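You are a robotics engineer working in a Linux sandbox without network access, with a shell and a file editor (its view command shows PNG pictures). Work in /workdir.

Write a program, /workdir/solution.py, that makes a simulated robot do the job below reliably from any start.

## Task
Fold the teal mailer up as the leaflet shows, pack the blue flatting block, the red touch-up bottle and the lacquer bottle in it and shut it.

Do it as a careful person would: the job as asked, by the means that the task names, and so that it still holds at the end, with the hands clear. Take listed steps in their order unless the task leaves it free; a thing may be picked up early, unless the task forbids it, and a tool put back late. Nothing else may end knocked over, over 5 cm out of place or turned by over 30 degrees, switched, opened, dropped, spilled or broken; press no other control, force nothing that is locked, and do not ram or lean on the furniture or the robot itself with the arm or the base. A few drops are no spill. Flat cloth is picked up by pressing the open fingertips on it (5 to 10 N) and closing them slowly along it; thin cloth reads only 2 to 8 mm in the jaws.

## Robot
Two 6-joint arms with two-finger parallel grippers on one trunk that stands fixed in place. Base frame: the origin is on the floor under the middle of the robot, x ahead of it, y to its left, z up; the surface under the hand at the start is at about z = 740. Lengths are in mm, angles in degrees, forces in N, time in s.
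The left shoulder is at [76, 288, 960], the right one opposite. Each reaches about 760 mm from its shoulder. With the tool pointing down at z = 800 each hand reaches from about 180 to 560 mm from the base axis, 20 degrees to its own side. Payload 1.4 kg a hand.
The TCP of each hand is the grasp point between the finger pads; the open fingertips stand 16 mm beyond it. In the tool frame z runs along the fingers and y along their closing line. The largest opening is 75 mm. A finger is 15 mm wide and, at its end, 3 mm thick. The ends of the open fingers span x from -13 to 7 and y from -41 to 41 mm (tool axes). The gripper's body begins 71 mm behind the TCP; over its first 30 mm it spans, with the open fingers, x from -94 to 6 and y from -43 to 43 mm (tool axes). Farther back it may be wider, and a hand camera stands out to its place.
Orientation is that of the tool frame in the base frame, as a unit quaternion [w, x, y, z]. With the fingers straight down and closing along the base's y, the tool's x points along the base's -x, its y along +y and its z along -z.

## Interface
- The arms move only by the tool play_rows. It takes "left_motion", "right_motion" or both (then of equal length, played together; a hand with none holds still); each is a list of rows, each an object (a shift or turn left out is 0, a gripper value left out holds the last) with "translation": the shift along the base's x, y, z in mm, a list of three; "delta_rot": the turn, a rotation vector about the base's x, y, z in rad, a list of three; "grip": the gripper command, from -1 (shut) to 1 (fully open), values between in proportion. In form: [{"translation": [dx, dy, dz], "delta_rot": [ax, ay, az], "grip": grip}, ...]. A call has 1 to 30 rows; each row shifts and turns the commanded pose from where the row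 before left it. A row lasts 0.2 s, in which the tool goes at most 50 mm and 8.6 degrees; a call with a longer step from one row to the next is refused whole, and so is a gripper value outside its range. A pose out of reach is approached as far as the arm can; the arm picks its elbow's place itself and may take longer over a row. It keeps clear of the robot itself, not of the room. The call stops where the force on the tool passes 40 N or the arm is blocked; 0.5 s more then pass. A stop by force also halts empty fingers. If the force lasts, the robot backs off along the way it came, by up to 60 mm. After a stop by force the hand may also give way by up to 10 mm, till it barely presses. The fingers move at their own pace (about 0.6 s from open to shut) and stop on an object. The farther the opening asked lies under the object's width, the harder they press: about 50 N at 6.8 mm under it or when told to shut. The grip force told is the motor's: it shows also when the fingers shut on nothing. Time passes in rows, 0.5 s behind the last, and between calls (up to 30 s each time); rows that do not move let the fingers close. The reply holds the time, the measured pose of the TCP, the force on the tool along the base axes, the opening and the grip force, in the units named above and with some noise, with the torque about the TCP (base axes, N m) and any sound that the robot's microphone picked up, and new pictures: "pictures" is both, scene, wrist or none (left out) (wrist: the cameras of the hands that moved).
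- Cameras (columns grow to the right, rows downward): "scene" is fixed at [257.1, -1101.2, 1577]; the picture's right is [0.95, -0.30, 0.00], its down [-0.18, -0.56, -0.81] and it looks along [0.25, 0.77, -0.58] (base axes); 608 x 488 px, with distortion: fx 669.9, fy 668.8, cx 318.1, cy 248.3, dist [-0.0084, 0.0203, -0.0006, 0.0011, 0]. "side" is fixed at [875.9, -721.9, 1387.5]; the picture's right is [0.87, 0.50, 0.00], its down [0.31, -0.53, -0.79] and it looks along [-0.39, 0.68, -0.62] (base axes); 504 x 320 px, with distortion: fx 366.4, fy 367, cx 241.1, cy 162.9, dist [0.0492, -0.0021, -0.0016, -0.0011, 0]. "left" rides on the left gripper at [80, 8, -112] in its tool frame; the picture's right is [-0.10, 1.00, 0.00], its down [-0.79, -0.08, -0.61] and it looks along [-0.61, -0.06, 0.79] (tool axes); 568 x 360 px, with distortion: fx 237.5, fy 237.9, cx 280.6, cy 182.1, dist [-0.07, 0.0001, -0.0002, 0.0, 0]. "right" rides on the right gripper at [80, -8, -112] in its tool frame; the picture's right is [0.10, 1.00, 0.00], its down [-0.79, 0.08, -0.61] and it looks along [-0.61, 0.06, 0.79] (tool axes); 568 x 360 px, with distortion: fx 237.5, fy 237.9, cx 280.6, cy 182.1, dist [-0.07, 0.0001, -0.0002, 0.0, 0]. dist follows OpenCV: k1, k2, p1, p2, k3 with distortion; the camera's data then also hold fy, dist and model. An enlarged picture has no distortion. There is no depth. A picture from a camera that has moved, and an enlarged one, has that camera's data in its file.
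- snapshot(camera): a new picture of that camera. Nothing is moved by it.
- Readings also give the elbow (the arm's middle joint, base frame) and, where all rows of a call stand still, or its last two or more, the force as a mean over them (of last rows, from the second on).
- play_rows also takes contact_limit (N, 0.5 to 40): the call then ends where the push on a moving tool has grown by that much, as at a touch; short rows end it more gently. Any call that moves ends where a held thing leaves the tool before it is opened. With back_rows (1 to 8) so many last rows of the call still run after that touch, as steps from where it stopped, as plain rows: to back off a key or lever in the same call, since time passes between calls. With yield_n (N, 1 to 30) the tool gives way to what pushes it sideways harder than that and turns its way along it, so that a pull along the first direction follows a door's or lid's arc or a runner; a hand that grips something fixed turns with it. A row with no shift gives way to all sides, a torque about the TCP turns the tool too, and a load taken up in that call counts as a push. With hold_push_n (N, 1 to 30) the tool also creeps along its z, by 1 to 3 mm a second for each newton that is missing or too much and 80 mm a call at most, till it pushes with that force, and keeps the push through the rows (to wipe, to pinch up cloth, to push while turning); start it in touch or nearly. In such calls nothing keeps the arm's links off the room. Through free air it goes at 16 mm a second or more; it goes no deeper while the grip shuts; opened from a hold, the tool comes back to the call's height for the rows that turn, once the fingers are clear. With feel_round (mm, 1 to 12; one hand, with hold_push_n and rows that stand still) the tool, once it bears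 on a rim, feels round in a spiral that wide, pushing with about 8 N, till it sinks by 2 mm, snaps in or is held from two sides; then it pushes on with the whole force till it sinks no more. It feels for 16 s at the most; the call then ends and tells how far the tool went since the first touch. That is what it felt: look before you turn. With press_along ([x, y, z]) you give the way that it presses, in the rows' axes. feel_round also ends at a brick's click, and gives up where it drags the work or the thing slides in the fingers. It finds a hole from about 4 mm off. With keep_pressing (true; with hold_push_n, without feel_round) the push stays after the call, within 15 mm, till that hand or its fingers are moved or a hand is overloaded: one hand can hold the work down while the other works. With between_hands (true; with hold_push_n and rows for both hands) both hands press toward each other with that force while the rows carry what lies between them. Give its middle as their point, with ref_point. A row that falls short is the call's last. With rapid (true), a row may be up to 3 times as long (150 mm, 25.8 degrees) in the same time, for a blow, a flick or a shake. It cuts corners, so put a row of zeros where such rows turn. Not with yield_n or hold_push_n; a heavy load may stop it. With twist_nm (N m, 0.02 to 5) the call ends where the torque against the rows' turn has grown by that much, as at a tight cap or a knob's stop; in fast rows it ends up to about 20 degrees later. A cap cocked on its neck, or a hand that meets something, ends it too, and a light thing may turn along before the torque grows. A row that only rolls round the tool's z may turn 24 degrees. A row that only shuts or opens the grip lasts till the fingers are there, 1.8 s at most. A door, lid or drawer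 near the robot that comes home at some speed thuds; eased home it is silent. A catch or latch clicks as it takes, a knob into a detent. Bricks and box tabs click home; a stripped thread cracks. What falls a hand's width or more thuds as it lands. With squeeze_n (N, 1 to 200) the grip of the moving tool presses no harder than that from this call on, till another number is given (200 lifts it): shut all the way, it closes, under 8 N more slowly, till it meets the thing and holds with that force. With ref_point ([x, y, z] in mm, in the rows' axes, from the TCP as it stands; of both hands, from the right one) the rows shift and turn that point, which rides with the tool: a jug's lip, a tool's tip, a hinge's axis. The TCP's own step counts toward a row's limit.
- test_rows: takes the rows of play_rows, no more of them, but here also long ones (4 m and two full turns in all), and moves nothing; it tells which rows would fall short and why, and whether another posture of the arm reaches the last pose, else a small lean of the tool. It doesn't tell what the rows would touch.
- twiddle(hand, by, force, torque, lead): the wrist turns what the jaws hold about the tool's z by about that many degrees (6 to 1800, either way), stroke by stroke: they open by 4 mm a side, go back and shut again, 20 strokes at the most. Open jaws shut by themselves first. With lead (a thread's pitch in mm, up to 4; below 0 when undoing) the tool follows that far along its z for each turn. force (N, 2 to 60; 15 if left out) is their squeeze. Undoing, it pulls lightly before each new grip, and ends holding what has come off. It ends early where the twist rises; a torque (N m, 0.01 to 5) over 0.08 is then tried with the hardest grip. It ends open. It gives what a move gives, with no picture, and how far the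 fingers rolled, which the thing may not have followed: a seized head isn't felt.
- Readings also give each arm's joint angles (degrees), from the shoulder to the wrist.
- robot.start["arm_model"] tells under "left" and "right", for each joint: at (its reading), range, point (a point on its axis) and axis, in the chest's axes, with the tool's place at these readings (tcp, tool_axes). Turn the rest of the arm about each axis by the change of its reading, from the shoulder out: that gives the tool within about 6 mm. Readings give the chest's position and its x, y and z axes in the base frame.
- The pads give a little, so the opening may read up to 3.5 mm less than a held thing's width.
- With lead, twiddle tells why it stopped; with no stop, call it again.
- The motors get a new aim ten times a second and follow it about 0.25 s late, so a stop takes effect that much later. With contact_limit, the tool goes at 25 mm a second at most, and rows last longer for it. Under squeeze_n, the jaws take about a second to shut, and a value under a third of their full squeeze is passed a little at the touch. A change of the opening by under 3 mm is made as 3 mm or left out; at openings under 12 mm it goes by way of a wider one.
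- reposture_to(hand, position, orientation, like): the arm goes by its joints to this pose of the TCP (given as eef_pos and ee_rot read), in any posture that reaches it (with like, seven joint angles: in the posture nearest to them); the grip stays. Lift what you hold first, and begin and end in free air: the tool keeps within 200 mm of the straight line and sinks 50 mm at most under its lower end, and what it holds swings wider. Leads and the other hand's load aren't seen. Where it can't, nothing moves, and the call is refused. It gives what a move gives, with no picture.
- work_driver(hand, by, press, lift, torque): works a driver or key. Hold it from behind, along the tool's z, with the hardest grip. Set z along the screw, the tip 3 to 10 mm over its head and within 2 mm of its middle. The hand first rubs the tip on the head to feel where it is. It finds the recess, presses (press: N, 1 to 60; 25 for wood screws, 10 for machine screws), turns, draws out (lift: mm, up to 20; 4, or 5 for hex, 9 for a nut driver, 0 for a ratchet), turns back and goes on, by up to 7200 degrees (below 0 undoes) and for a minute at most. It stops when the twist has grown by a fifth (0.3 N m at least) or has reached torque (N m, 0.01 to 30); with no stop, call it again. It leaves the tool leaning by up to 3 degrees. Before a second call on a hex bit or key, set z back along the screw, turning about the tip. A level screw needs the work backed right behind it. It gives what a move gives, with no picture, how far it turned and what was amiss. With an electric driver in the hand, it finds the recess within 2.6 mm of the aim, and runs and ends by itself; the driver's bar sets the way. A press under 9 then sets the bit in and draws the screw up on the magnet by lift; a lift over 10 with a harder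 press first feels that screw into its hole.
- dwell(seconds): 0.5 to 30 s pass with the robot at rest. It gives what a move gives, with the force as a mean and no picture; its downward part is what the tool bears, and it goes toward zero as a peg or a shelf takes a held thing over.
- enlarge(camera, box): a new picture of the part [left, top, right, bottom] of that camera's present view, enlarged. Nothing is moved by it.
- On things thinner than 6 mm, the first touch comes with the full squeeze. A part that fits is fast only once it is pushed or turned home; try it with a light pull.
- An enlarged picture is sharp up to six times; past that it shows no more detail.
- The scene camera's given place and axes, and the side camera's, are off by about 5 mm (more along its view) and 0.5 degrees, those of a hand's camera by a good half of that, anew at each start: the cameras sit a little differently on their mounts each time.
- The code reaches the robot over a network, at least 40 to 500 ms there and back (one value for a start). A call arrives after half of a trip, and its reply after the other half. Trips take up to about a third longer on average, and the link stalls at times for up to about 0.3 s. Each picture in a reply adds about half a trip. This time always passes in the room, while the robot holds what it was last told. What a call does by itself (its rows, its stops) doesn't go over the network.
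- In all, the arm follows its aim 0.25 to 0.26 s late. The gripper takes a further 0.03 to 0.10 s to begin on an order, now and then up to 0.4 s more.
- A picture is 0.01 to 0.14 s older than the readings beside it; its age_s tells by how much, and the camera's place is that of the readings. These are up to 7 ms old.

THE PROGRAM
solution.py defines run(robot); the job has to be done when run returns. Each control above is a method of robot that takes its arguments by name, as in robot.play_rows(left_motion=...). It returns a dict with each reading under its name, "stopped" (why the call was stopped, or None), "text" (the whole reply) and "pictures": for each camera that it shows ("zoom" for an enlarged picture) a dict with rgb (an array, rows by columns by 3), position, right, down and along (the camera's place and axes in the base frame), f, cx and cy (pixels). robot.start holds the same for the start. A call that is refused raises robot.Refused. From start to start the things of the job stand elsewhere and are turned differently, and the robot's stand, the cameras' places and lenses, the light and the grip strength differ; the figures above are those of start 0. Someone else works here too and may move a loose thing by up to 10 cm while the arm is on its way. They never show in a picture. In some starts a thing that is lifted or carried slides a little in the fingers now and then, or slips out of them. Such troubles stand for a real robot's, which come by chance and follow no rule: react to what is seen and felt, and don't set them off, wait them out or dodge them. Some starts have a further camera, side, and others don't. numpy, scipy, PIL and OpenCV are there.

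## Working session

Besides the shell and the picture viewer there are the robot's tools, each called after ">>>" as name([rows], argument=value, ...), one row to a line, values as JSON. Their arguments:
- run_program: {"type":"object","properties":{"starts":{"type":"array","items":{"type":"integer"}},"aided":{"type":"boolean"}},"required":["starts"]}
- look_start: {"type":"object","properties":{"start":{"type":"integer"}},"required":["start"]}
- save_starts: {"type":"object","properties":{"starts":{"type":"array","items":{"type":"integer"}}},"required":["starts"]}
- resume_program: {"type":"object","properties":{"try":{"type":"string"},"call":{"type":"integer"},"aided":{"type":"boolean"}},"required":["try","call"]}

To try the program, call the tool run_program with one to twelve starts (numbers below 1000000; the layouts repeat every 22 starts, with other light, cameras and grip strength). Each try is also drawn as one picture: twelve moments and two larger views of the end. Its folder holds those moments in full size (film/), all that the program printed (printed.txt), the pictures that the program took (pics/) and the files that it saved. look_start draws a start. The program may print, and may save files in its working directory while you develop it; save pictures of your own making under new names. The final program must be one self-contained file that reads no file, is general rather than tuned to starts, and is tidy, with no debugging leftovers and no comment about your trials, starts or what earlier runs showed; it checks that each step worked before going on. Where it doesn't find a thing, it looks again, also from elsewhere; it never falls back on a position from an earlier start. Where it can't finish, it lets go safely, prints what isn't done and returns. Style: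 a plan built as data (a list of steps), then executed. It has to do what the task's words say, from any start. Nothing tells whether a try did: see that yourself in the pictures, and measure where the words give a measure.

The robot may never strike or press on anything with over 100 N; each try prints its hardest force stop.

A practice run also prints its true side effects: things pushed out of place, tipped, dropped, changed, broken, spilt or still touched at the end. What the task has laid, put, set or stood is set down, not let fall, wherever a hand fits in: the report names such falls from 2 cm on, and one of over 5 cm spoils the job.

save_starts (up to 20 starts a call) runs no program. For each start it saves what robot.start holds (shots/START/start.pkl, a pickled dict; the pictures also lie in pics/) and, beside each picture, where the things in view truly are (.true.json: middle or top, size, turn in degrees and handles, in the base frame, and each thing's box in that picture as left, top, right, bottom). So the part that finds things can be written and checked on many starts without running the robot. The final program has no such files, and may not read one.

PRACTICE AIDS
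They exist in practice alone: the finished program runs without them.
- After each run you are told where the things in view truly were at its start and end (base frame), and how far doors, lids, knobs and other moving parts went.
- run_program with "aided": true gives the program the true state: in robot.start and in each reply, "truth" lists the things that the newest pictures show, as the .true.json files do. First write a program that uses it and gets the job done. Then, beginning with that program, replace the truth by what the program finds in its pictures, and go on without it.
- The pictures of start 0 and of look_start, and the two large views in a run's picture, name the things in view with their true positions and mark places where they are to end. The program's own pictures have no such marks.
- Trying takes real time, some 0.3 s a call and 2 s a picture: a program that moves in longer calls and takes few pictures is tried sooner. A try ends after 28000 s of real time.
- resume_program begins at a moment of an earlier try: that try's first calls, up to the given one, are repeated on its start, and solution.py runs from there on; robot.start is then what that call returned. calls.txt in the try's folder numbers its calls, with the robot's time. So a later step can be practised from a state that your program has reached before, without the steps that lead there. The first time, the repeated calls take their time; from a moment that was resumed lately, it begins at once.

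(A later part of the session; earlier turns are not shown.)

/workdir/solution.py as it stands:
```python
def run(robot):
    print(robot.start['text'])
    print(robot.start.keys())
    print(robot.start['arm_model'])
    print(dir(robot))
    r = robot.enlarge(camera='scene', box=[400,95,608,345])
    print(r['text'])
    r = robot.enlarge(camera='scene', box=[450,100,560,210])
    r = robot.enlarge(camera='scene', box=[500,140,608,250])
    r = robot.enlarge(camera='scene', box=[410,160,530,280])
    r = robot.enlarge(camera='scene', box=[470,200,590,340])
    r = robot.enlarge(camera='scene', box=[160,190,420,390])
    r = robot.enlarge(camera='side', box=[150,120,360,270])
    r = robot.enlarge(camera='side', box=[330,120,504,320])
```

View /workdir/tmp/leaf.png

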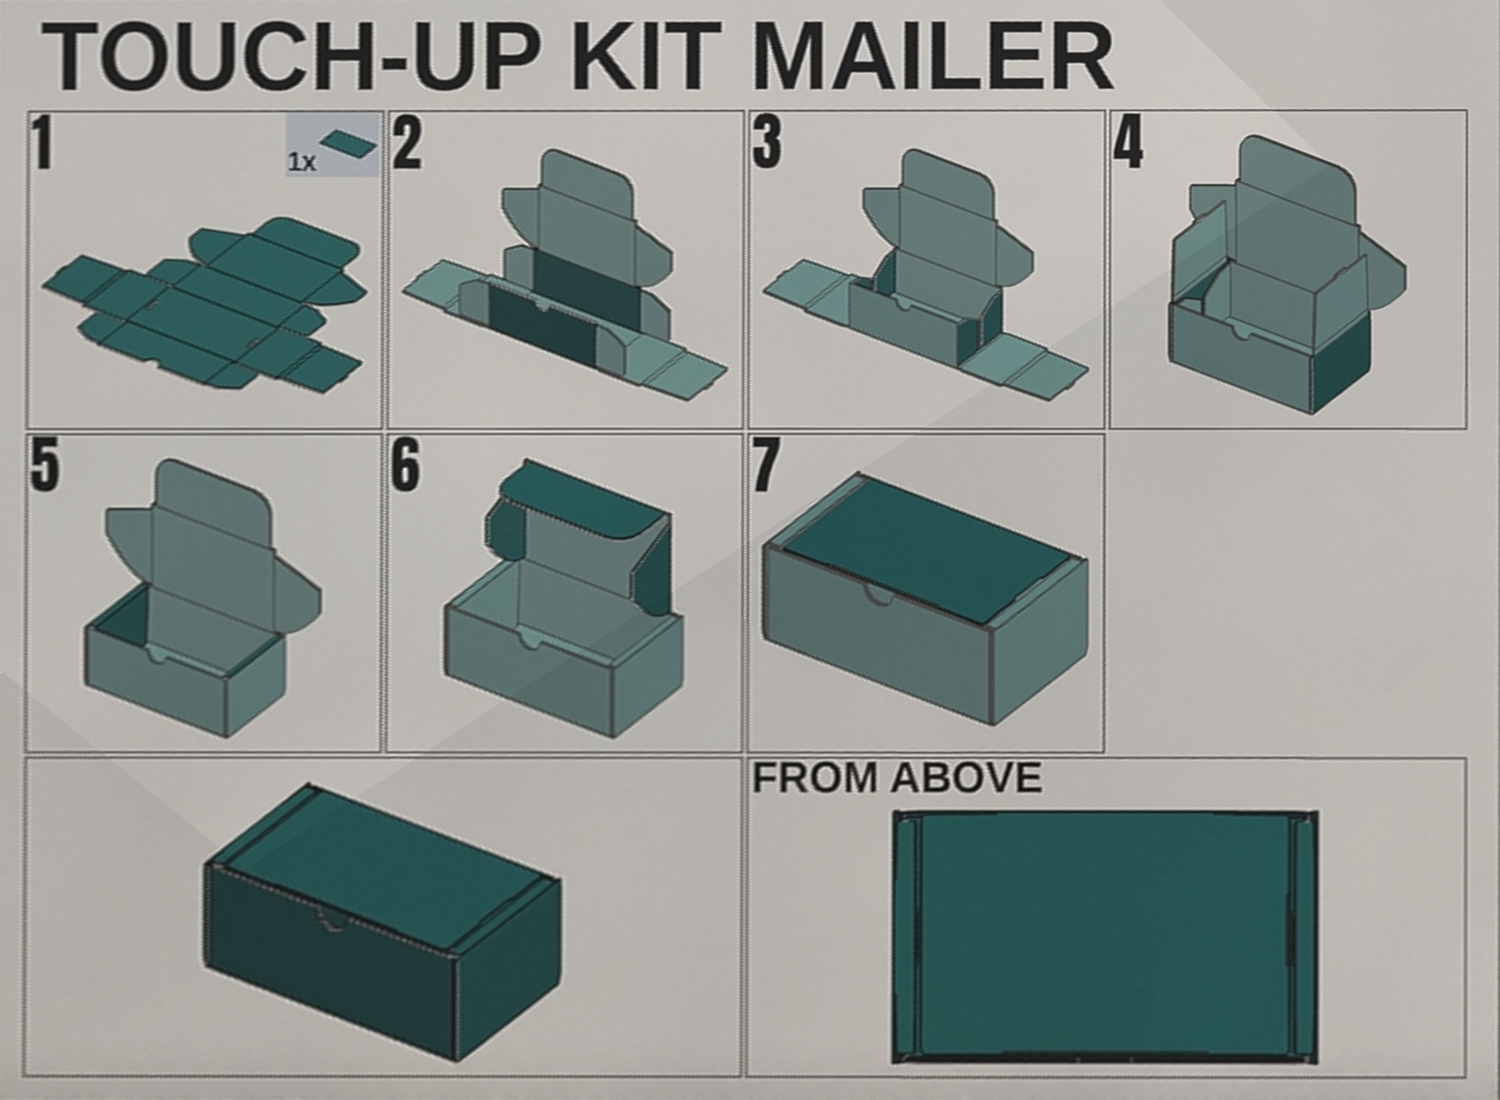

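View /workdir/tmp/all1.png

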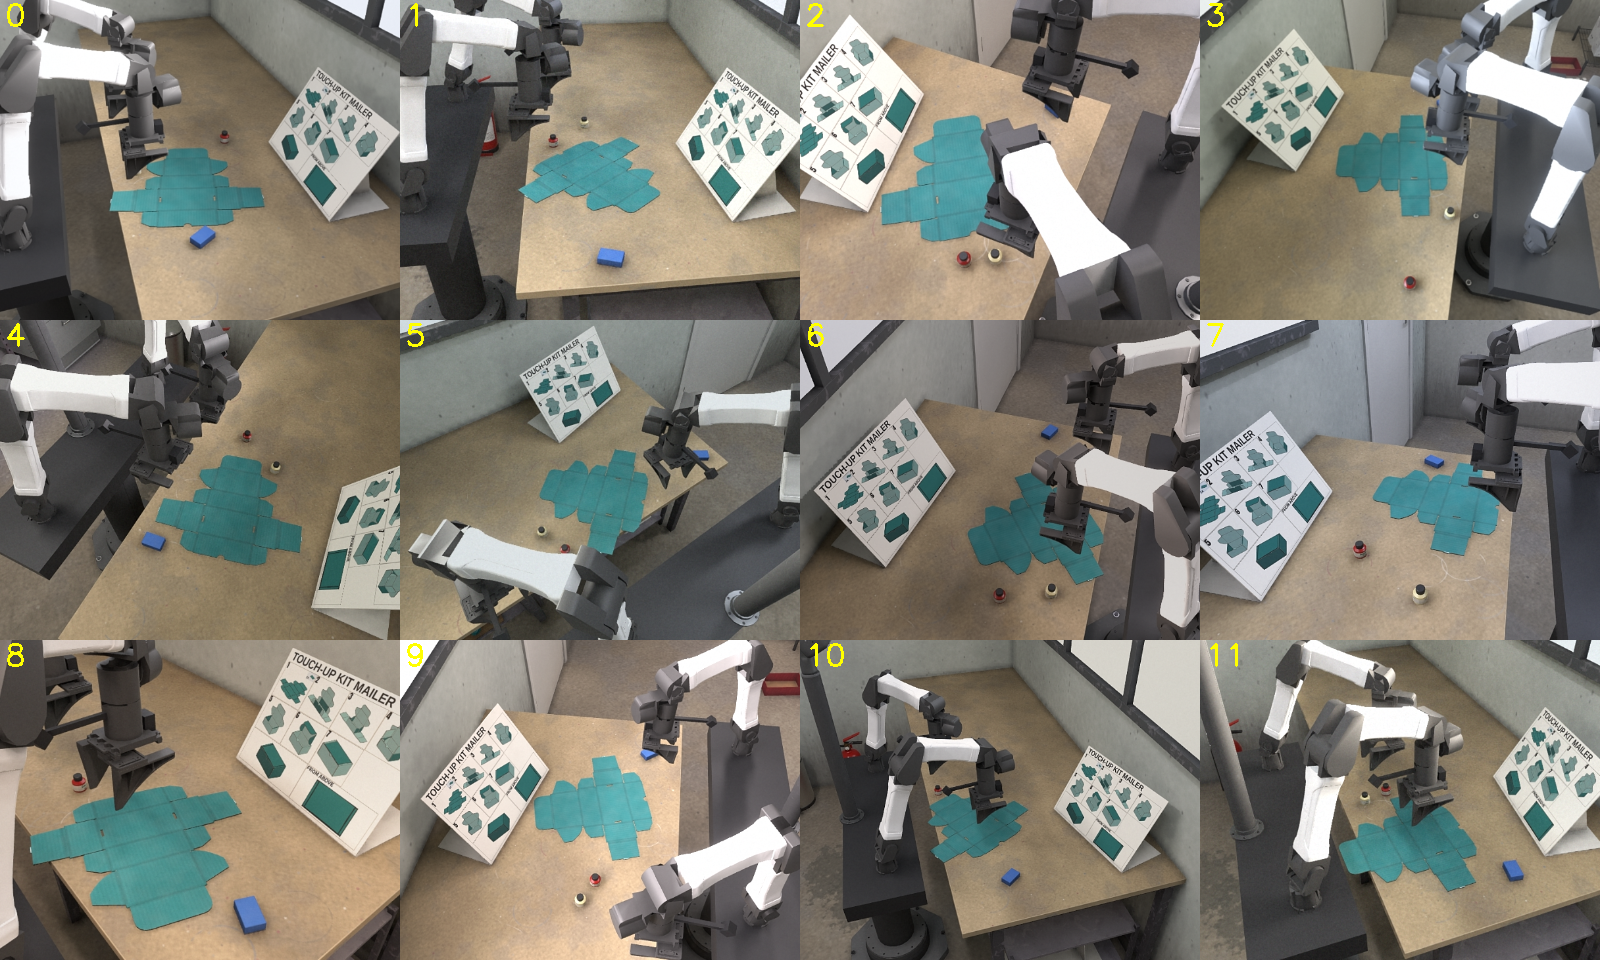

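```bash
cd /workdir; pip list 2>/dev/null; which gcc g++ cc clang; python3 - <<'EOF'
import pickle, json, glob, numpy as np, collections
acc=collections.defaultdict(list)
for s in range(20):
    T={}
    for f in glob.glob(f'/workdir/shots/{s}/pics/*.true.json'):
        for t in json.load(open(f))['things']: T[t['name']]=t
    m=T['teal mailer']; a=np.radians(m['yaw']); R=np.array([[np.cos(a),np.sin(a),0],[-np.sin(a),np.cos(a),0],[0,0,1]])
    c=np.array(m['centre']); c[2]=740
    for n,t in T.items():
        if 'moves' in t:
            acc[n+' c'].append(R@(np.array(t['centre'])-c)); acc[n+' p'].append(R@(np.array(t['pivot'])-c))
            if 'handles' in t: acc[n+' h'].append(R@(np.array(t['handles'][0])-c))
            acc[n+' ax'].append(R@np.array(t['axis']))
for k in sorted(acc): print(k[12:], np.round(np.mean(acc[k],0),1), np.round(np.std(acc[k],0),1).max(), len(acc[k]))
st=pickle.load(open('/workdir/shots/3/start.pkl','rb'))
for k,v in st['pictures'].items(): print(k,{a:(b if a!='rgb' else b.shape) for a,b in v.items()})
for s in range(20):
    st=pickle.load(open(f'/workdir/shots/{s}/start.pkl','rb'))
    print(s, st['arm_model']['left']['point'][0], st['arm_model']['right']['point'][0],[ (k,v['rgb'].shape[:2],round(v['f']),np.round(v['position']).tolist()) for k,v in st['pictures'].items() if k in('scene','side')], st['pictures']['left']['f'], st['pictures']['left']['dist'])
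EOF
```

```text
back wall ax [ 1. -0.  0.] 0.0 18
back wall c [ 0.1 81.7  1. ] 0.7 18
back wall p [ 0.1 48.9  1. ] 0.5 18
front wall ax [-1.  0.  0.] 0.0 16
front wall c [ -0.2 -81.1   1. ] 0.5 16
front wall p [ -0.2 -49.1   1. ] 0.4 16
left back ear ax [0. 1. 0.] 0.0 14
left back ear c [-103.8   80.     1. ] 0.6 14
left back ear h [-119.4   76.4    1. ] 0.5 14
left back ear p [-82.5  82.3   1. ] 0.5 14
left front ear ax [0. 1. 0.] 0.0 16
left front ear c [-104.2  -79.9    1. ] 0.5 16
left front ear h [-119.6  -76.3    1. ] 0.6 16
left front ear p [-82.6 -82.2   1. ] 0.6 16
left inner wall ax [0. 1. 0.] 0.0 13
left inner wall c [-189.4    0.3    1. ] 0.8 13
left inner wall h [-213.8    0.3    1. ] 1.0 13
left inner wall p [-1.577e+02  1.000e-01  1.000e+00] 0.7 13
left lid wing ax [0. 1. 0.] 0.0 11
left lid wing c [-98.1 160.8   1. ] 1.0 11
left lid wing h [-122.2  169.9    1. ] 0.9 11
left lid wing p [-74.3 159.9   1. ] 0.9 11
left outer wall ax [0. 1. 0.] 0.0 18
left outer wall c [-118.7    0.3    1. ] 0.7 18
left outer wall p [-85.9   0.1   1. ] 0.5 18
left wall top ax [0. 1. 0.] 0.0 16
left wall top c [-1.545e+02  1.000e-01  1.000e+00] 0.7 16
left wall top p [-1.51e+02  1.00e-01  1.00e+00] 0.8 16
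lid ax [ 1. -0.  0.] 0.0 12
lid c [ -0.  161.5   1. ] 0.9 12
lid p [1.00e-01 1.14e+02 1.00e+00] 0.8 12
right back ear ax [-0. -1.  0.] 0.0 11
right back ear c [104.   79.8   1. ] 0.8 11
right back ear h [119.6  75.8   1. ] 0.9 11
right back ear p [82.4 82.1  1. ] 0.7 11
right front ear ax [-0. -1.  0.] 0.0 14
right front ear c [103.7 -80.2   1. ] 0.7 14
right front ear h [119.1 -76.6   1. ] 0.8 14
right front ear p [ 82.1 -82.4   1. ] 0.6 14
right inner wall ax [-0. -1.  0.] 0.0 13
right inner wall c [189.1  -0.7   1. ] 0.9 13
right inner wall h [213.6  -0.7   1. ] 1.2 13
right inner wall p [157.4  -0.4   1. ] 0.8 13
right lid wing ax [-0. -1.  0.] 0.0 10
right lid wing c [ 98.3 160.9   1. ] 0.8 10
right lid wing h [122.6 169.6   1. ] 1.1 10
right lid wing p [ 74.5 159.8   1. ] 0.9 10
right outer wall ax [-0. -1.  0.] 0.0 15
right outer wall c [118.3  -0.4   1. ] 0.8 15
right outer wall p [85.6 -0.2  1. ] 0.5 15
right wall top ax [-0. -1.  0.] 0.0 14
right wall top c [154.3  -0.4   1. ] 0.9 14
right wall top p [150.6  -0.3   1. ] 0.9 14
tuck flap ax [ 1. -0.  0.] 0.0 9
tuck flap c [-2.000e-01  2.377e+02  1.000e+00] 1.3 9
tuck flap h [1.000e-01 2.588e+02 1.000e+00] 1.4 9
tuck flap p [  0.  208.6   1. ] 1.1 9
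scene {'position': array([ 323.1,  669. , 1612.4]), 'right': array([-0.9782, -0.2075,  0.    ]), 'down': array([-0.1657,  0.7811, -0.602 ]), 'along': array([ 0.1249, -0.5889, -0.7985]), 'f': 471.2, 'cx': 318.1, 'cy': 248.3, 'fy': 470.5, 'dist': array([-0.0084,  0.0203, -0.0006,  0.0011,  0.    ]), 'model': 'radial', 'age_s': 0.048, 'rgb': (488, 608, 3)}
right {'position': array([ 184.7,  -71.8, 1087.2]), 'right': array([-0.0988,  0.9951,  0.0074]), 'down': array([0.7872, 0.0735, 0.6122]), 'along': array([ 0.6086,  0.0663, -0.7907]), 'f': 237.5, 'cx': 280.6, 'cy': 182.1, 'fy': 237.9, 'dist': array([-0.07  ,  0.0001, -0.0002,  0.    ,  0.    ]), 'model': 'radial', 'age_s': 0.023, 'rgb': (360, 568, 3)}
left {'position': array([ 210.6,  172. , 1127.9]), 'right': array([ 0.0973,  0.9952, -0.0063]), 'down': array([ 0.788 , -0.0731,  0.6113]), 'along': array([ 0.6079, -0.0644, -0.7914]), 'f': 237.5, 'cx': 280.6, 'cy': 182.1, 'fy': 237.9, 'dist': array([-0.07  ,  0.0001, -0.0002,  0.    ,  0.    ]), 'model': 'radial', 'age_s': 0.026, 'rgb': (360, 568, 3)}
side {'position': array([ 914.4, -286.1, 1612.3]), 'right': array([0.4787, 0.878 , 0.    ]), 'down': array([ 0.718 , -0.3914, -0.5756]), 'along': array([-0.5054,  0.2755, -0.8177]), 'f': 267.9, 'cx': 241.1, 'cy': 162.9, 'fy': 268.3, 'dist': array([ 0.0492, -0.0021, -0.0016, -0.0011,  0.    ]), 'model': 'radial', 'age_s': 0.057, 'rgb': (320, 504, 3)}
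0 [60.0, 300.0, -40.9] [60.0, -300.0, -40.9] [('scene', (488, 608), 670, [257.0, -1101.0, 1577.0]), ('side', (320, 504), 366, [876.0, -722.0, 1388.0])] 237.5 [-0.07    0.0001 -0.0002  0.      0.    ]
1 [60.0, 300.0, -40.9] [60.0, -300.0, -40.9] [('scene', (488, 608), 670, [436.0, -1168.0, 1530.0]), ('side', (320, 504), 435, [-664.0, 1370.0, 1970.0])] 237.5 [-0.07    0.0001 -0.0002  0.      0.    ]
2 [60.0, 300.0, -40.9] [60.0, -300.0, -40.9] [('scene', (488, 608), 567, [210.0, 310.0, 1597.0]), ('side', (320, 504), 435, [103.0, -1162.0, 2179.0])] 237.5 [-0.07    0.0001 -0.0002  0.      0.    ]
3 [60.0, 300.0, -40.9] [60.0, -300.0, -40.9] [('scene', (488, 608), 471, [323.0, 669.0, 1612.0]), ('side', (320, 504), 268, [914.0, -286.0, 1612.0])] 237.5 [-0.07    0.0001 -0.0002  0.      0.    ]
4 [60.0, 300.0, -40.9] [60.0, -300.0, -40.9] [('scene', (488, 608), 485, [633.0, -484.0, 1612.0]), ('side', (320, 504), 435, [-22.0, -953.0, 2140.0])] 237.5 [-0.07    0.0001 -0.0002  0.      0.    ]
5 [60.0, 300.0, -40.9] [60.0, -300.0, -40.9] [('scene', (488, 608), 474, [1.0, 386.0, 1708.0]), ('side', (320, 504), 435, [354.0, -1030.0, 1795.0])] 237.5 [-0.07    0.0001 -0.0002  0.      0.    ]
6 [60.0, 300.0, -40.9] [60.0, -300.0, -40.9] [('scene', (488, 608), 670, [298.0, 786.0, 1824.0]), ('side', (320, 504), 303, [782.0, -627.0, 1648.0])] 237.5 [-0.07    0.0001 -0.0002  0.      0.    ]
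7 [60.0, 300.0, -40.9] [60.0, -300.0, -40.9] [('scene', (488, 608), 529, [326.0, 653.0, 1398.0]), ('side', (320, 504), 435, [265.0, -1139.0, 1584.0])] 237.5 [-0.07    0.0001 -0.0002  0.      0.    ]
8 [60.0, 300.0, -40.9] [60.0, -300.0, -40.9] [('scene', (488, 608), 670, [105.0, -614.0, 1357.0]), ('side', (320, 504), 435, [-225.0, -1164.0, 1746.0])] 237.5 [-0.07    0.0001 -0.0002  0.      0.    ]
9 [60.0, 300.0, -40.9] [60.0, -300.0, -40.9] [('scene', (488, 608), 670, [377.0, 810.0, 1921.0]), ('side', (320, 504), 401, [-49.0, -601.0, 1362.0])] 237.5 [-0.07    0.0001 -0.0002  0.      0.    ]
10 [60.0, 300.0, -40.9] [60.0, -300.0, -40.9] [('scene', (488, 608), 670, [158.0, -1371.0, 1908.0]), ('side', (320, 504), 419, [860.0, 373.0, 1599.0])] 237.5 [-0.07    0.0001 -0.0002  0.      0.    ]
11 [60.0, 300.0, -40.9] [60.0, -300.0, -40.9] [('scene', (488, 608), 670, [42.0, -1002.0, 1648.0]), ('side', (320, 504), 435, [711.0, -742.0, 1443.0])] 237.5 [-0.07    0.0001 -0.0002  0.      0.    ]
12 [60.0, 300.0, -40.9] [60.0, -300.0, -40.9] [('scene', (488, 608), 602, [233.0, -541.0, 1638.0]), ('side', (320, 504), 329, [905.0, 170.0, 1622.0])] 237.5 [-0.07    0.0001 -0.0002  0.      0.    ]
13 [60.0, 300.0, -40.9] [60.0, -300.0, -40.9] [('scene', (488, 608), 670, [-167.0, -1006.0, 2192.0]), ('side', (320, 504), 318, [90.0, -585.0, 1627.0])] 237.5 [-0.07    0.0001 -0.0002  0.      0.    ]
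14 [60.0, 300.0, -40.9] [60.0, -300.0, -40.9] [('scene', (488, 608), 481, [1013.0, -281.0, 1563.0]), ('side', (320, 504), 435, [77.0, 852.0, 1815.0])] 237.5 [-0.07    0.0001 -0.0002  0.      0.    ]
15 [60.0, 300.0, -40.9] [60.0, -300.0, -40.9] [('scene', (488, 608), 638, [201.0, -739.0, 1479.0]), ('side', (320, 504), 310, [319.0, 480.0, 1646.0])] 237.5 [-0.07    0.0001 -0.0002  0.      0.    ]
16 [60.0, 300.0, -40.9] [60.0, -300.0, -40.9] [('scene', (488, 608), 500, [67.0, 712.0, 1369.0]), ('side', (320, 504), 435, [-35.0, -1358.0, 1742.0])] 237.5 [-0.07    0.0001 -0.0002  0.      0.    ]
17 [60.0, 300.0, -40.9] [60.0, -300.0, -40.9] [('scene', (488, 608), 535, [192.0, -608.0, 1454.0]), ('side', (320, 504), 435, [36.0, -1214.0, 1867.0])] 237.5 [-0.07    0.0001 -0.0002  0.      0.    ]
18 [60.0, 300.0, -40.9] [60.0, -300.0, -40.9] [('scene', (488, 608), 556, [228.0, -850.0, 1412.0]), ('side', (320, 504), 435, [-450.0, -1230.0, 1803.0])] 237.5 [-0.07    0.0001 -0.0002  0.      0.    ]
19 [60.0, 300.0, -40.9] [60.0, -300.0, -40.9] [('scene', (488, 608), 464, [116.0, -684.0, 1442.0]), ('side', (320, 504), 416, [347.0, 834.0, 1413.0])] 237.5 [-0.07    0.0001 -0.0002  0.      0.    ]which: no gcc in (/usr/local/sbin:/usr/local/bin:/usr/sbin:/usr/bin:/sbin:/bin)
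which: no g++ in (/usr/local/sbin:/usr/local/bin:/usr/sbin:/usr/bin:/sbin:/bin)
which: no cc in (/usr/local/sbin:/usr/local/bin:/usr/sbin:/usr/bin:/sbin:/bin)
which: no clang in (/usr/local/sbin:/usr/local/bin:/usr/sbin:/usr/bin:/sbin:/bin)
```

View /workdir/tmp/all2.png

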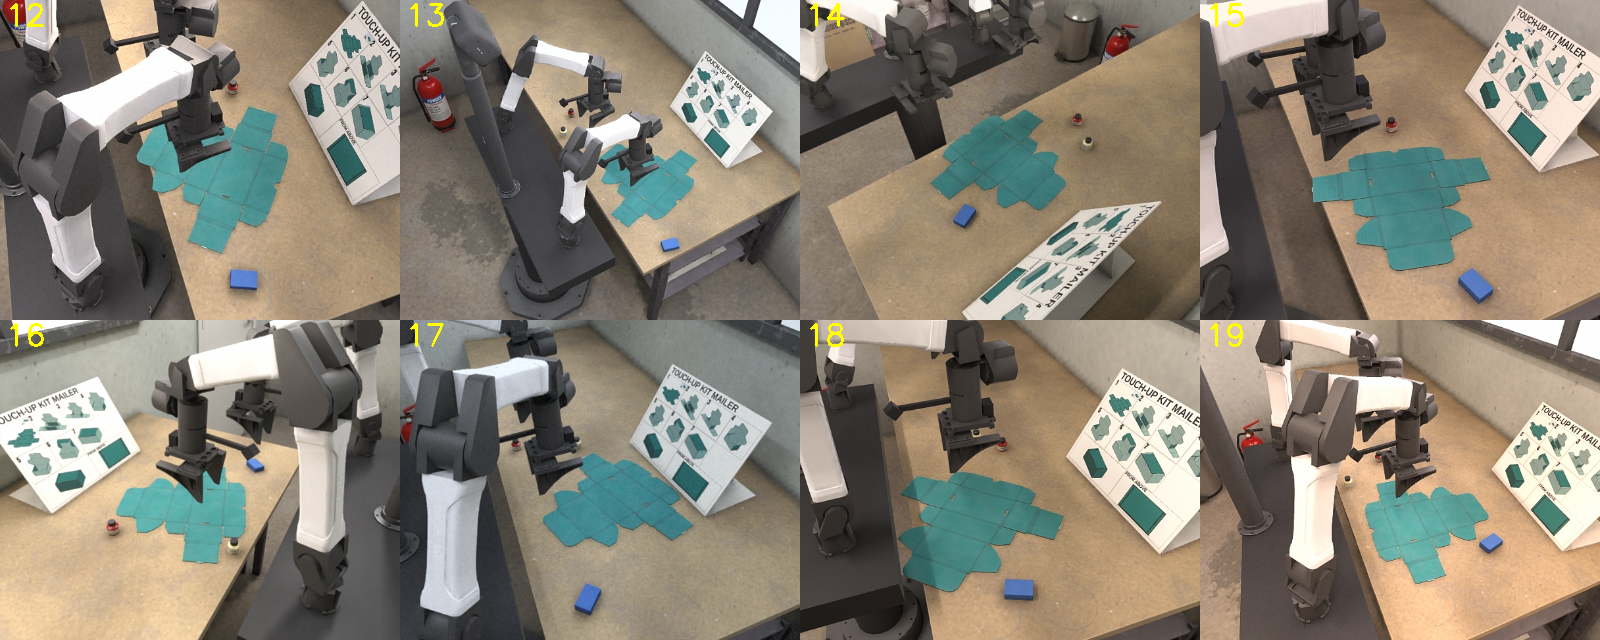

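```bash
cd /workdir; python3 -c "
import numpy, scipy, cv2, PIL; print(numpy.__version__, scipy.__version__, cv2.__version__, PIL.__version__)
import pkgutil; print([m.name for m in pkgutil.iter_modules() if 'site-packages' in str(getattr(m.module_finder,'path',''))])"
cat > kin.py <<'EOF'
import numpy as np
from scipy.spatial.transform import Rotation as Rot
def rot(v): return Rot.from_rotvec(v).as_matrix()
def axrot(a, t):
    x,y,z=a; c,s=np.cos(t),np.sin(t); C=1-c
    return np.array([[c+x*x*C,x*y*C-z*s,x*z*C+y*s],[y*x*C+z*s,c+y*y*C,y*z*C-x*s],[z*x*C-y*s,z*y*C+x*s,c+z*z*C]])
class Chain:
    def __init__(s, m, chest=(0,0,960)):
        k=[0,1,3,4,5,6]
        s.q0=np.radians(np.array(m['at'])[k]); s.rng=np.radians(np.array(m['range'])[k])
        s.pt=np.array(m['point'])[k]+chest; a=np.array(m['axis'])[k]; s.ax=a/np.linalg.norm(a,axis=1)[:,None]
        s.tcp=np.array(m['tcp'])+chest; s.R0=Rot.from_matrix(np.array(m['tool_axes']).T).as_matrix()
    def fk(s,q,full=False):
        R=np.eye(3); t=np.zeros(3); P=[];A=[]
        for i in range(6):
            P.append(R@s.pt[i]+t); A.append(R@s.ax[i])
            Ri=axrot(s.ax[i],q[i]-s.q0[i]); t=R@(s.pt[i]-Ri@s.pt[i])+t; R=R@Ri
        p=R@s.tcp+t; Rt=R@s.R0
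        return (p,Rt,np.array(P),np.array(A)) if full else (p,Rt)
    def ik(s,p,R,q=None,n=60):
        q=s.q0.copy() if q is None else q.copy()
        for _ in range(n):
            pc,Rc,P,A=s.fk(q,True)
            e=np.r_[p-pc,200*Rot.from_matrix(R@Rc.T).as_rotvec()]
            if np.linalg.norm(e)<0.05: break
            J=np.vstack([np.cross(A,pc-P).T,200*A.T])
            dq=J.T@np.linalg.solve(J@J.T+25*np.eye(6),e)
            m=np.abs(dq).max()
            if m>0.4: dq*=0.4/m
            q=np.clip(q+dq,s.rng[:,0],s.rng[:,1])
        return q,np.linalg.norm(e)
    def margin(s,q): return np.degrees(np.minimum(q-s.rng[:,0],s.rng[:,1]-q))
EOF
python3 - <<'EOF'
import pickle, numpy as np
from kin import *
np.set_printoptions(precision=1,suppress=True,linewidth=200)
st=pickle.load(open('shots/0/start.pkl','rb'))
for h in ['left','right']:
    c=Chain(st['arm_model'][h])
    p,R,P,A=c.fk(np.radians([0,0,90,0,90,0]),True); print(h,p,R,P,A,sep='\n')
    for s in [3,5,9,18]:
        s2=pickle.load(open(f'shots/{s}/start.pkl','rb'))
        q=np.radians(np.array(s2[h+'_joint angles'])[[0,1,3,4,5,6]]); print(c.fk(q)[0],s2[h+'_eef_pos'],s2[h+'_joint angles'],s2[h+'_ee_rot'])
c=Chain(st['arm_model']['right'])
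D=np.diag([-1.,1,-1])
for z in [756,800,850,900,950]:
  print('z',z)
  for tilt in [-45,-30,-15,0,15,30,45,60,75,90]:
    R=rot([0,-np.radians(tilt),0])@D
    ok=[]
    for x in range(100,850,10):
        q,e=c.ik(np.array([x,-300,z]),R)
        if e<1: ok.append(x-60)
    print('  tilt out',tilt,'radial range',(min(ok),max(ok)) if ok else None)
EOF
```

```text
2.3.5 1.16.1 4.12.0 12.3.0
['OpenGL', 'PIL', 'absl', 'etils', 'fsspec', 'glfw', 'importlib_resources', 'mujoco', 'numpy', 'scipy', 'typing_extensions', 'zipp']
left
[ 565.4  300.  1240. ]
[[ 0.  0.  1.]
 [ 0.  1. -0.]
 [-1.  0.  0.]]
[[  60.   300.   919.1]
 [  80.   300.   960. ]
 [  80.   300.  1224. ]
 [ 325.   300.  1284. ]
 [ 399.   300.  1323.4]
 [ 434.3  300.1 1284. ]]
[[ 0.  0. -1.]
 [-0.  1.  0.]
 [-0.  1.  0.]
 [-0.  1.  0.]
 [-0. -0.  1.]
 [-1.  0. -0.]]
[ 290.5  164.6 1016.6] [290.6, 164.5, 1017.1] [26.1, 7.9, 0.0, 87.8, 84.3, 89.7, 26.1] [-0.001, -0.001, 1.0, -0.003]
[ 241.3  484.5 1016. ] [241.3, 484.4, 1015.9] [-38.8, 4.4, 0.0, 91.9, 83.5, 90.9, -38.8] [-0.003, 0.0, 1.0, 0.007]
[273.1 450.6 997.6] [273.0, 450.6, 997.6] [-29.7, 5.6, 0.0, 94.8, 79.5, 91.2, -29.6] [-0.004, -0.001, 1.0, 0.009]
[380.7 443.4 946.2] [380.7, 443.3, 946.6] [-21.0, 27.0, 0.0, 78.8, 74.2, 91.1, -20.9] [-0.003, -0.001, 1.0, 0.01]
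right
[ 565.3 -300.  1239.9]
[[-0. -0.  1.]
 [ 0.  1.  0.]
 [-1.  0. -0.]]
[[  60.  -300.   919.1]
 [  80.  -299.9  960. ]
 [  80.1 -299.9 1224. ]
 [ 325.  -300.  1284. ]
 [ 399.  -300.  1323.5]
 [ 434.3 -300.  1284. ]]
[[ 0.  0.  1.]
 [-0.  1.  0.]
 [-0.  1.  0.]
 [-0.  1.  0.]
 [-0. -0. -1.]
 [ 1.  0. -0.]]
[265.4 -63.  974.3] [265.1, -63.0, 974.4] [43.4, 15.5, 0.0, 88.2, 76.0, 89.7, 43.3] [0.0, -0.001, 1.0, 0.003]
[320.3 -85.2 952.1] [320.6, -85.0, 952.0] [35.1, 22.9, 0.0, 83.4, 74.2, 89.7, 34.9] [-0.005, -0.002, 1.0, 0.0]
[ 301.9 -144.3  985.3] [302.2, -144.1, 985.8] [28.8, 11.7, 0.0, 90.4, 77.9, 90.4, 28.6] [0.002, -0.002, 1.0, -0.003]
[ 305.8 -249.3  983.4] [305.8, -249.3, 983.4] [9.7, 4.6, 0.0, 99.0, 76.2, 89.6, 9.7] [0.001, 0.0, 1.0, 0.004]
z 756
  tilt out -45 radial range (40, 280)
  tilt out -30 radial range (40, 350)
  tilt out -15 radial range (40, 420)
  tilt out 0 radial range (60, 490)
  tilt out 15 radial range (120, 550)
  tilt out 30 radial range (190, 610)
  tilt out 45 radial range (250, 670)
  tilt out 60 radial range (320, 720)
  tilt out 75 radial range (460, 740)
  tilt out 90 radial range (580, 750)
z 800
  tilt out -45 radial range (40, 260)
  tilt out -30 radial range (40, 340)
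  tilt out -15 radial range (40, 420)
  tilt out 0 radial range (40, 480)
  tilt out 15 radial range (60, 550)
  tilt out 30 radial range (150, 610)
  tilt out 45 radial range (240, 670)
  tilt out 60 radial range (300, 720)
  tilt out 75 radial range (420, 750)
  tilt out 90 radial range (560, 760)
z 850
  tilt out -45 radial range (40, 230)
  tilt out -30 radial range (40, 310)
  tilt out -15 radial range (40, 400)
  tilt out 0 radial range (40, 470)
  tilt out 15 radial range (40, 530)
  tilt out 30 radial range (70, 600)
  tilt out 45 radial range (140, 660)
  tilt out 60 radial range (280, 720)
  tilt out 75 radial range (340, 750)
  tilt out 90 radial range (530, 770)
z 900
  tilt out -45 radial range (40, 180)
  tilt out -30 radial range (40, 260)
  tilt out -15 radial range (40, 360)
  tilt out 0 radial range (40, 450)
  tilt out 15 radial range (40, 520)
  tilt out 30 radial range (40, 590)
  tilt out 45 radial range (110, 650)
  tilt out 60 radial range (180, 710)
  tilt out 75 radial range (320, 750)
  tilt out 90 radial range (470, 770)
z 950
  tilt out -45 radial range None
  tilt out -30 radial range (40, 170)
  tilt out -15 radial range (40, 300)
  tilt out 0 radial range (40, 410)
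  tilt out 15 radial range (40, 500)
  tilt out 30 radial range (40, 570)
  tilt out 45 radial range (70, 640)
  tilt out 60 radial range (160, 700)
  tilt out 75 radial range (220, 740)
  tilt out 90 radial range (340, 770)
```

```bash
cd /workdir; python3 -c "
import mujoco; print(mujoco.__version__)"
cat > devlib.py <<'EOF'
import numpy as np, cv2, json
from scipy.spatial.transform import Rotation as Rot
np.set_printoptions(precision=1,suppress=True,linewidth=200)
DOWN=np.diag([-1.,1,-1])
def rot(v): return Rot.from_rotvec(v).as_matrix()
def rz(a): return rot([0,0,np.radians(a)])
def ry(a): return rot([0,np.radians(a),0])
def rx(a): return rot([np.radians(a),0,0])
def quatR(q): return Rot.from_quat([q[1],q[2],q[3],q[0]]).as_matrix()
def tool(yaw=0,tilt=0,roll=0):
    return rz(yaw)@ry(-tilt)@DOWN@rz(-roll)
class Bot:
    def __init__(s,robot):
        s.r=robot; s.last=robot.start; s.cmd={}; s.truth={}
        s.note(robot.start)
        for h in('left','right'): s.sync(h)
    def note(s,r):
        if 'left_eef_pos' in r: s.last=r
        for t in r.get('truth') or []:
            if isinstance(t,dict): s.truth[t['name']]=t
    def pose(s,h): return np.array(s.last[h+'_eef_pos']),quatR(s.last[h+'_ee_rot'])
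    def sync(s,h): s.cmd[h]=s.pose(h)
    def force(s,h): return np.array(s.last[h+'_force'])
    def play(s,paths,verbose=False,**kw):
        n=max(len(p) for p in paths.values())
        for i0 in range(0,n,30):
            a={}
            for h,path in paths.items():
                p,R=s.cmd[h]; rows=[]
                for i in range(i0,min(n,i0+30)):
                    w=path[min(i,len(path)-1)]
                    row={'translation':(w[0]-p).tolist(),'delta_rot':Rot.from_matrix(w[1]@R.T).as_rotvec().tolist()}
                    if len(w)>2 and w[2] is not None: row['grip']=float(w[2])
                    rows.append(row); p,R=np.array(w[0],float),w[1]
                s.cmd[h]=(p,R); a[h+'_motion']=rows
            k=dict(kw)
            if i0+30<n: k.pop('pictures',None)
            r=s.r.play_rows(**a,**k); s.note(r)
            if verbose: print(r['text'])
            if r['stopped']:
                print('STOP',r['stopped'])
                for h in paths: s.sync(h)
                break
        return r
    def line(s,h,p=None,R=None,grip=None,step=40,astep=7,start=None):
        p0,R0=start or s.cmd[h]
        p=p0 if p is None else np.array(p,float); R=R0 if R is None else R
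        rv=Rot.from_matrix(R@R0.T).as_rotvec()
        n=int(max(1,np.ceil(np.linalg.norm(p-p0)/step),np.ceil(np.degrees(np.linalg.norm(rv))/astep)))
        return [(p0+(p-p0)*t,rot(rv*t)@R0,grip) for t in np.arange(1,n+1)/n]
    def go(s,h,p=None,R=None,grip=None,step=40,astep=7,**kw):
        return s.play({h:s.line(h,p,R,grip,step,astep)},**kw)
    def show(s,h,tag=''):
        p,R=s.pose(h); c,Rc=s.cmd[h]
        print(tag,h,'t',s.last['time'],'p',p,'err',p-c,'rot',np.degrees(Rot.from_matrix(R@Rc.T).as_rotvec()),'F',s.force(h),'gap',s.last[h+'_finger_gap'])
    def angles(s,tag=''):
        print(tag,{n[12:]:t['now'] for n,t in s.truth.items() if 'now' in t and abs(t['now'])>1}, [s.truth['teal mailer'][k] for k in('centre','yaw','tilt')])
    def zoom(s,cam,P,size):
        c=s.r.start['pictures'][cam] if cam in s.r.start.get('pictures',{}) else s.cams[cam]
        d=np.array(P)-c['position']; z=d@c['along']; x=c['cx']+c['f']*(d@c['right'])/z; y=c['cy']+c['f']*(d@c['down'])/z
        H,W=c['rgb'].shape[:2]; w=min(size*c['f']/z/2,W/2); hh=w*H/W
        x=np.clip(x,w,W-w); y=np.clip(y,hh,H-hh)
        r=s.r.enlarge(camera=cam,box=[int(x-w),int(y-hh),int(x+w),int(y+hh)]); s.note(r); return r
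EOF
cat > e.py <<'EOF'
def run(robot):
    b=Bot(robot)
    print(type(robot.start['truth']), str(robot.start['truth'])[:300])
    b.go('left',[300,350,950],tool())
    b.go('right',[400,-150,850],tool(),verbose=True); b.show('right')
    b.go('right'); b.show('right')
    b.go('right'); b.show('right')
    for yaw,tilt,g in [(0,0,1),(-32,0,1),(-32,0,-1),(58,0,-1),(58,0,1),(110,0,-1)]:
        b.go('right',[400,-150,850],tool(yaw,tilt),g); b.go('right'); b.show('right')
        b.zoom('scene',[400,-150,920],300)
    r=robot.snapshot(camera='right'); print(r['text'])
    b.go('right',[400,-150,850],tool(),-1,pictures='wrist')
EOF
cat devlib.py e.py > solution.py
```

```text
3.10.0
```

>>> run_program(starts=[8], aided=true)

```text
start 8: the program ran to its end; ended at 25 s after 24 calls; force stops 0; side effects: none; picture: runs/003_start8/film.png
truly, at the start (base frame, mm): teal mailer middle [442.0, 18.0, 741.0], turned 162.0 degrees; blue flatting block middle [456.0, -307.0, 750.0], turned -114.0 degrees; teal mailer inside top [440.0, 15.0, 743.0], turned 162.0 degrees; red touch-up bottle middle [403.0, 218.0, 760.0], turned 129.0 degrees; lacquer bottle middle [560.0, 326.0, 760.0], turned -149.0 degrees; teal mailer right lid wing middle [298.0, -103.0, 741.0], turned to 0.0 degrees (shut 90.0, open 0.0); teal mailer right back ear middle [318.0, -25.0, 741.0], turned to 0.0 degrees (shut 90.0, open 0.0); teal mailer right front ear middle [368.0, 127.0, 741.0], turned to -0.0 degrees (shut 90.0, open 0.0); teal mailer lid middle [391.0, -135.0, 741.0], turned to -0.0 degrees (shut 90.0, open 0.0); teal mailer back wall middle [416.0, -59.0, 741.0], turned to -0.0 degrees (shut 90.0, open 0.0); teal mailer tuck flap middle [367.0, -207.0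, 741.0], turned to -0.0 degrees (shut 90.0, open 0.0); teal mailer right wall top middle [295.0, 67.0, 741.0], turned to -0.0 degrees (shut 90.0, open 0.0); teal mailer right outer wall middle [329.0, 56.0, 741.0], turned to -0.0 degrees (shut 90.0, open 0.0); teal mailer right inner wall middle [262.0, 78.0, 741.0], turned to -0.0 degrees (shut 90.0, open 0.0); teal mailer front wall middle [467.0, 95.0, 741.0], turned to 0.0 degrees (shut 90.0, open 0.0); teal mailer left lid wing middle [484.0, -165.0, 741.0], turned to 0.0 degrees (shut 90.0, open 0.0)
truly, at the end (base frame, mm): teal mailer middle [442.0, 18.0, 741.0], turned 162.0 degrees; blue flatting block middle [456.0, -307.0, 750.0], turned -114.0 degrees; teal mailer inside top [440.0, 15.0, 743.0], turned 162.0 degrees; red touch-up bottle middle [403.0, 218.0, 760.0], turned 129.0 degrees; lacquer bottle middle [560.0, 326.0, 760.0], turned -149.0 degrees; teal mailer lid middle [391.0, -135.0, 741.0], turned to -0.0 degrees (shut 90.0, open 0.0); teal mailer tuck flap middle [367.0, -207.0, 741.0], turned to -0.0 degrees (shut 90.0, open 0.0); teal mailer left lid wing middle [484.0, -165.0, 741.0], turned to 0.0 degrees (shut 90.0, open 0.0); teal mailer back wall middle [416.0, -59.0, 741.0], turned to -0.0 degrees (shut 90.0, open 0.0); teal mailer right lid wing middle [298.0, -103.0, 741.0], turned to 0.0 degrees (shut 90.0, open 0.0); teal mailer left back ear middle [515.0, -90.0, 741.0], turned to 0.0 degrees (shut 90.0, open 0.0); teal mailer right back ear middle [318.0, -25.0, 741.0], turned to 0.0 degrees (shut 90.0, open 0.0); teal mailer left outer wall middle [554.0, -19.0, 741.0], turned to -0.0 degrees (shut 90.0, open 0.0); teal mailer right outer wall middle [329.0, 56.0, 741.0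], turned to -0.0 degrees (shut 90.0, open 0.0); teal mailer left wall top middle [588.0, -30.0, 741.0], turned to -0.0 degrees (shut 90.0, open 0.0); teal mailer right wall top middle [295.0, 67.0, 741.0], turned to -0.0 degrees (shut 90.0, open 0.0)
truly, parts that move: teal mailer right lid wing turns from 90 (shut) to 0 (open) degrees: 0 at the start, 0 to 0 on the way, 0 at the end; teal mailer right back ear turns from 90 (shut) to 0 (open) degrees: 0 at the start, 0 to 0 on the way, 0 at the end; teal mailer right front ear turns from 90 (shut) to 0 (open) degrees: -0 at the start, -0 to -0 on the way, -0 at the end; teal mailer lid turns from 90 (shut) to 0 (open) degrees: -0 at the start, -0 to -0 on the way, -0 at the end; teal mailer back wall turns from 90 (shut) to 0 (open) degrees: -0 at the start, -0 to -0 on the way, -0 at the end; teal mailer tuck flap turns from 90 (shut) to 0 (open) degrees: -0 at the start, -0 to -0 on the way, -0 at the end; teal mailer right wall top turns from 90 (shut) to 0 (open) degrees: -0 at the start, -0 to -0 on the way, -0 at the end; teal mailer right outer wall turns from 90 (shut) to 0 (open) degrees: -0 at the start, -0 to -0 on the way, -0 at the end
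<class 'list'> [{'name': 'teal mailer', 'centre': [442.0, 18.0, 741.0], 'size': [171.0, 98.0, 3.0], 'yaw': 162.0, 'tilt': 0, 'foot_top_z': [740.0, 743.0]}, {'name': 'blue flatting block', 'centre': [456.0, -307.0, 750.0], 'size': [60.0, 38.0, 20.0], 'yaw': -114.0, 'tilt': 0, 'foot_top_z': [740.0, 760.0]}, {'name':
time: 3.0
left_eef_pos: [300.3, 349.1, 949.4]
left_ee_rot: [-0.005, -0.002, 1.0, 0.001]
left_force: [0.0, -0.5, -0.1]
left_wrist_torque: [-0.03, 0.03, 0.0]
left_finger_gap: 74.9
left_grip_force: 0.0
left_joint angles: [-9.8, 4.5, 0.0, 107.0, 69.0, 90.1, -9.5]
left_elbow: [100.1, 307.0, 1223.0]
right_eef_pos: [398.6, -149.6, 850.5]
right_ee_rot: [0.0, 0.002, 1.0, 0.003]
right_force: [-3.5, -1.2, 0.2]
right_wrist_torque: [-0.07, 0.01, -0.03]
right_finger_gap: 74.9
right_grip_force: 0.1
right_joint angles: [21.3, 35.4, 0.0, 87.9, 56.6, 89.7, 21.5]
right_elbow: [221.0, -236.9, 1175.0]
right joints allow a turn about the tool's z of: [100.0, -140.0]
chest position: [0.0, -0.1, 960.0]
chest axes: [[1.0, 0.0, 0.0], [0.0, 1.0, 0.0], [0.0, 0.0, 1.0]]
 right t 3.0 p [ 398.6 -149.6  850.5] err [-1.4  0.4  0.5] rot [ 0.3 -0.  -0.2] F [-3.5 -1.2  0.2] gap 74.9
 right t 3.8 p [ 398.9 -149.4  851. ] err [-1.1  0.6  1. ] rot [ 0.3 -0.  -0.2] F [-0.6 -0.2 -0.7] gap 74.9
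 right t 4.6 p [ 398.9 -149.4  851. ] err [-1.1  0.6  1. ] rot [ 0.3 -0.  -0.2] F [-0.7 -0.7  0.9] gap 74.9
 right t 6.2 p [ 398.9 -149.4  851. ] err [-1.1  0.6  1. ] rot [ 0.3  0.  -0.2] F [-1.  -0.2 -0.8] gap 74.9
 right t 8.7 p [ 399.3 -149.6  847.7] err [-0.7  0.4 -2.3] rot [-0.3  0.7  0.3] F [-0.2  0.3  0.4] gap 74.9
 right t 10.9 p [ 398.9 -149.7  847.6] err [-1.1  0.3 -2.4] rot [-0.2  0.4  0.2] F [0.5 0.2 0.1] gap 0.0
 right t 15.1 p [ 399.9 -151.2  847.7] err [-0.1 -1.2 -2.3] rot [-0.2  0.4 -0.5] F [ 0.3  0.2 -0.3] gap 0.0
 right t 17.2 p [ 399.8 -151.4  848. ] err [-0.2 -1.4 -2. ] rot [-0.3  0.2 -0.4] F [ 0.6 -0.4 -0.7] gap 74.9
 right t 20.4 p [ 399.6 -152.   848.3] err [-0.4 -2.  -1.7] rot [-0.3  0.4 -0.4] F [0.6 0.  0.2] gap 0.0
taken
```

```bash
cd /workdir; cat > mont.py <<'EOF'
import sys, glob, cv2, numpy as np, os
# mont.py out cols width files...
out=sys.argv[1]; cols=int(sys.argv[2]); w=int(sys.argv[3]); fs=sys.argv[4:]
ims=[]
for f in fs:
    im=cv2.imread(f); im=cv2.resize(im,(w,int(im.shape[0]*w/im.shape[1])),interpolation=cv2.INTER_AREA if w<im.shape[1] else cv2.INTER_CUBIC)
    cv2.putText(im,os.path.basename(f)[:-4],(3,14),0,0.5,(0,255,255),1); ims.append(im)
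while len(ims)%cols: ims.append(np.zeros_like(ims[-1]))
rows=[]
for i in range(0,len(ims),cols):
    h=max(m.shape[0] for m in ims[i:i+cols]); rows.append(np.hstack([np.pad(m,((0,h-m.shape[0]),(0,0),(0,0))) for m in ims[i:i+cols]]))
cv2.imwrite(out,np.vstack(rows))
EOF
ls runs/003_start8/pics/*.png; python3 mont.py tmp/m.png 3 560 runs/003_start8/pics/0*_zoom.png runs/003_start8/pics/0*_right.png
```

```text
runs/003_start8/pics/000_left.png
runs/003_start8/pics/000_right.png
runs/003_start8/pics/000_scene.png
runs/003_start8/pics/000_side.png
runs/003_start8/pics/008_zoom.png
runs/003_start8/pics/011_zoom.png
runs/003_start8/pics/015_zoom.png
runs/003_start8/pics/018_zoom.png
runs/003_start8/pics/022_zoom.png
runs/003_start8/pics/025_zoom.png
runs/003_start8/pics/026_right.png
runs/003_start8/pics/027_right.png
```

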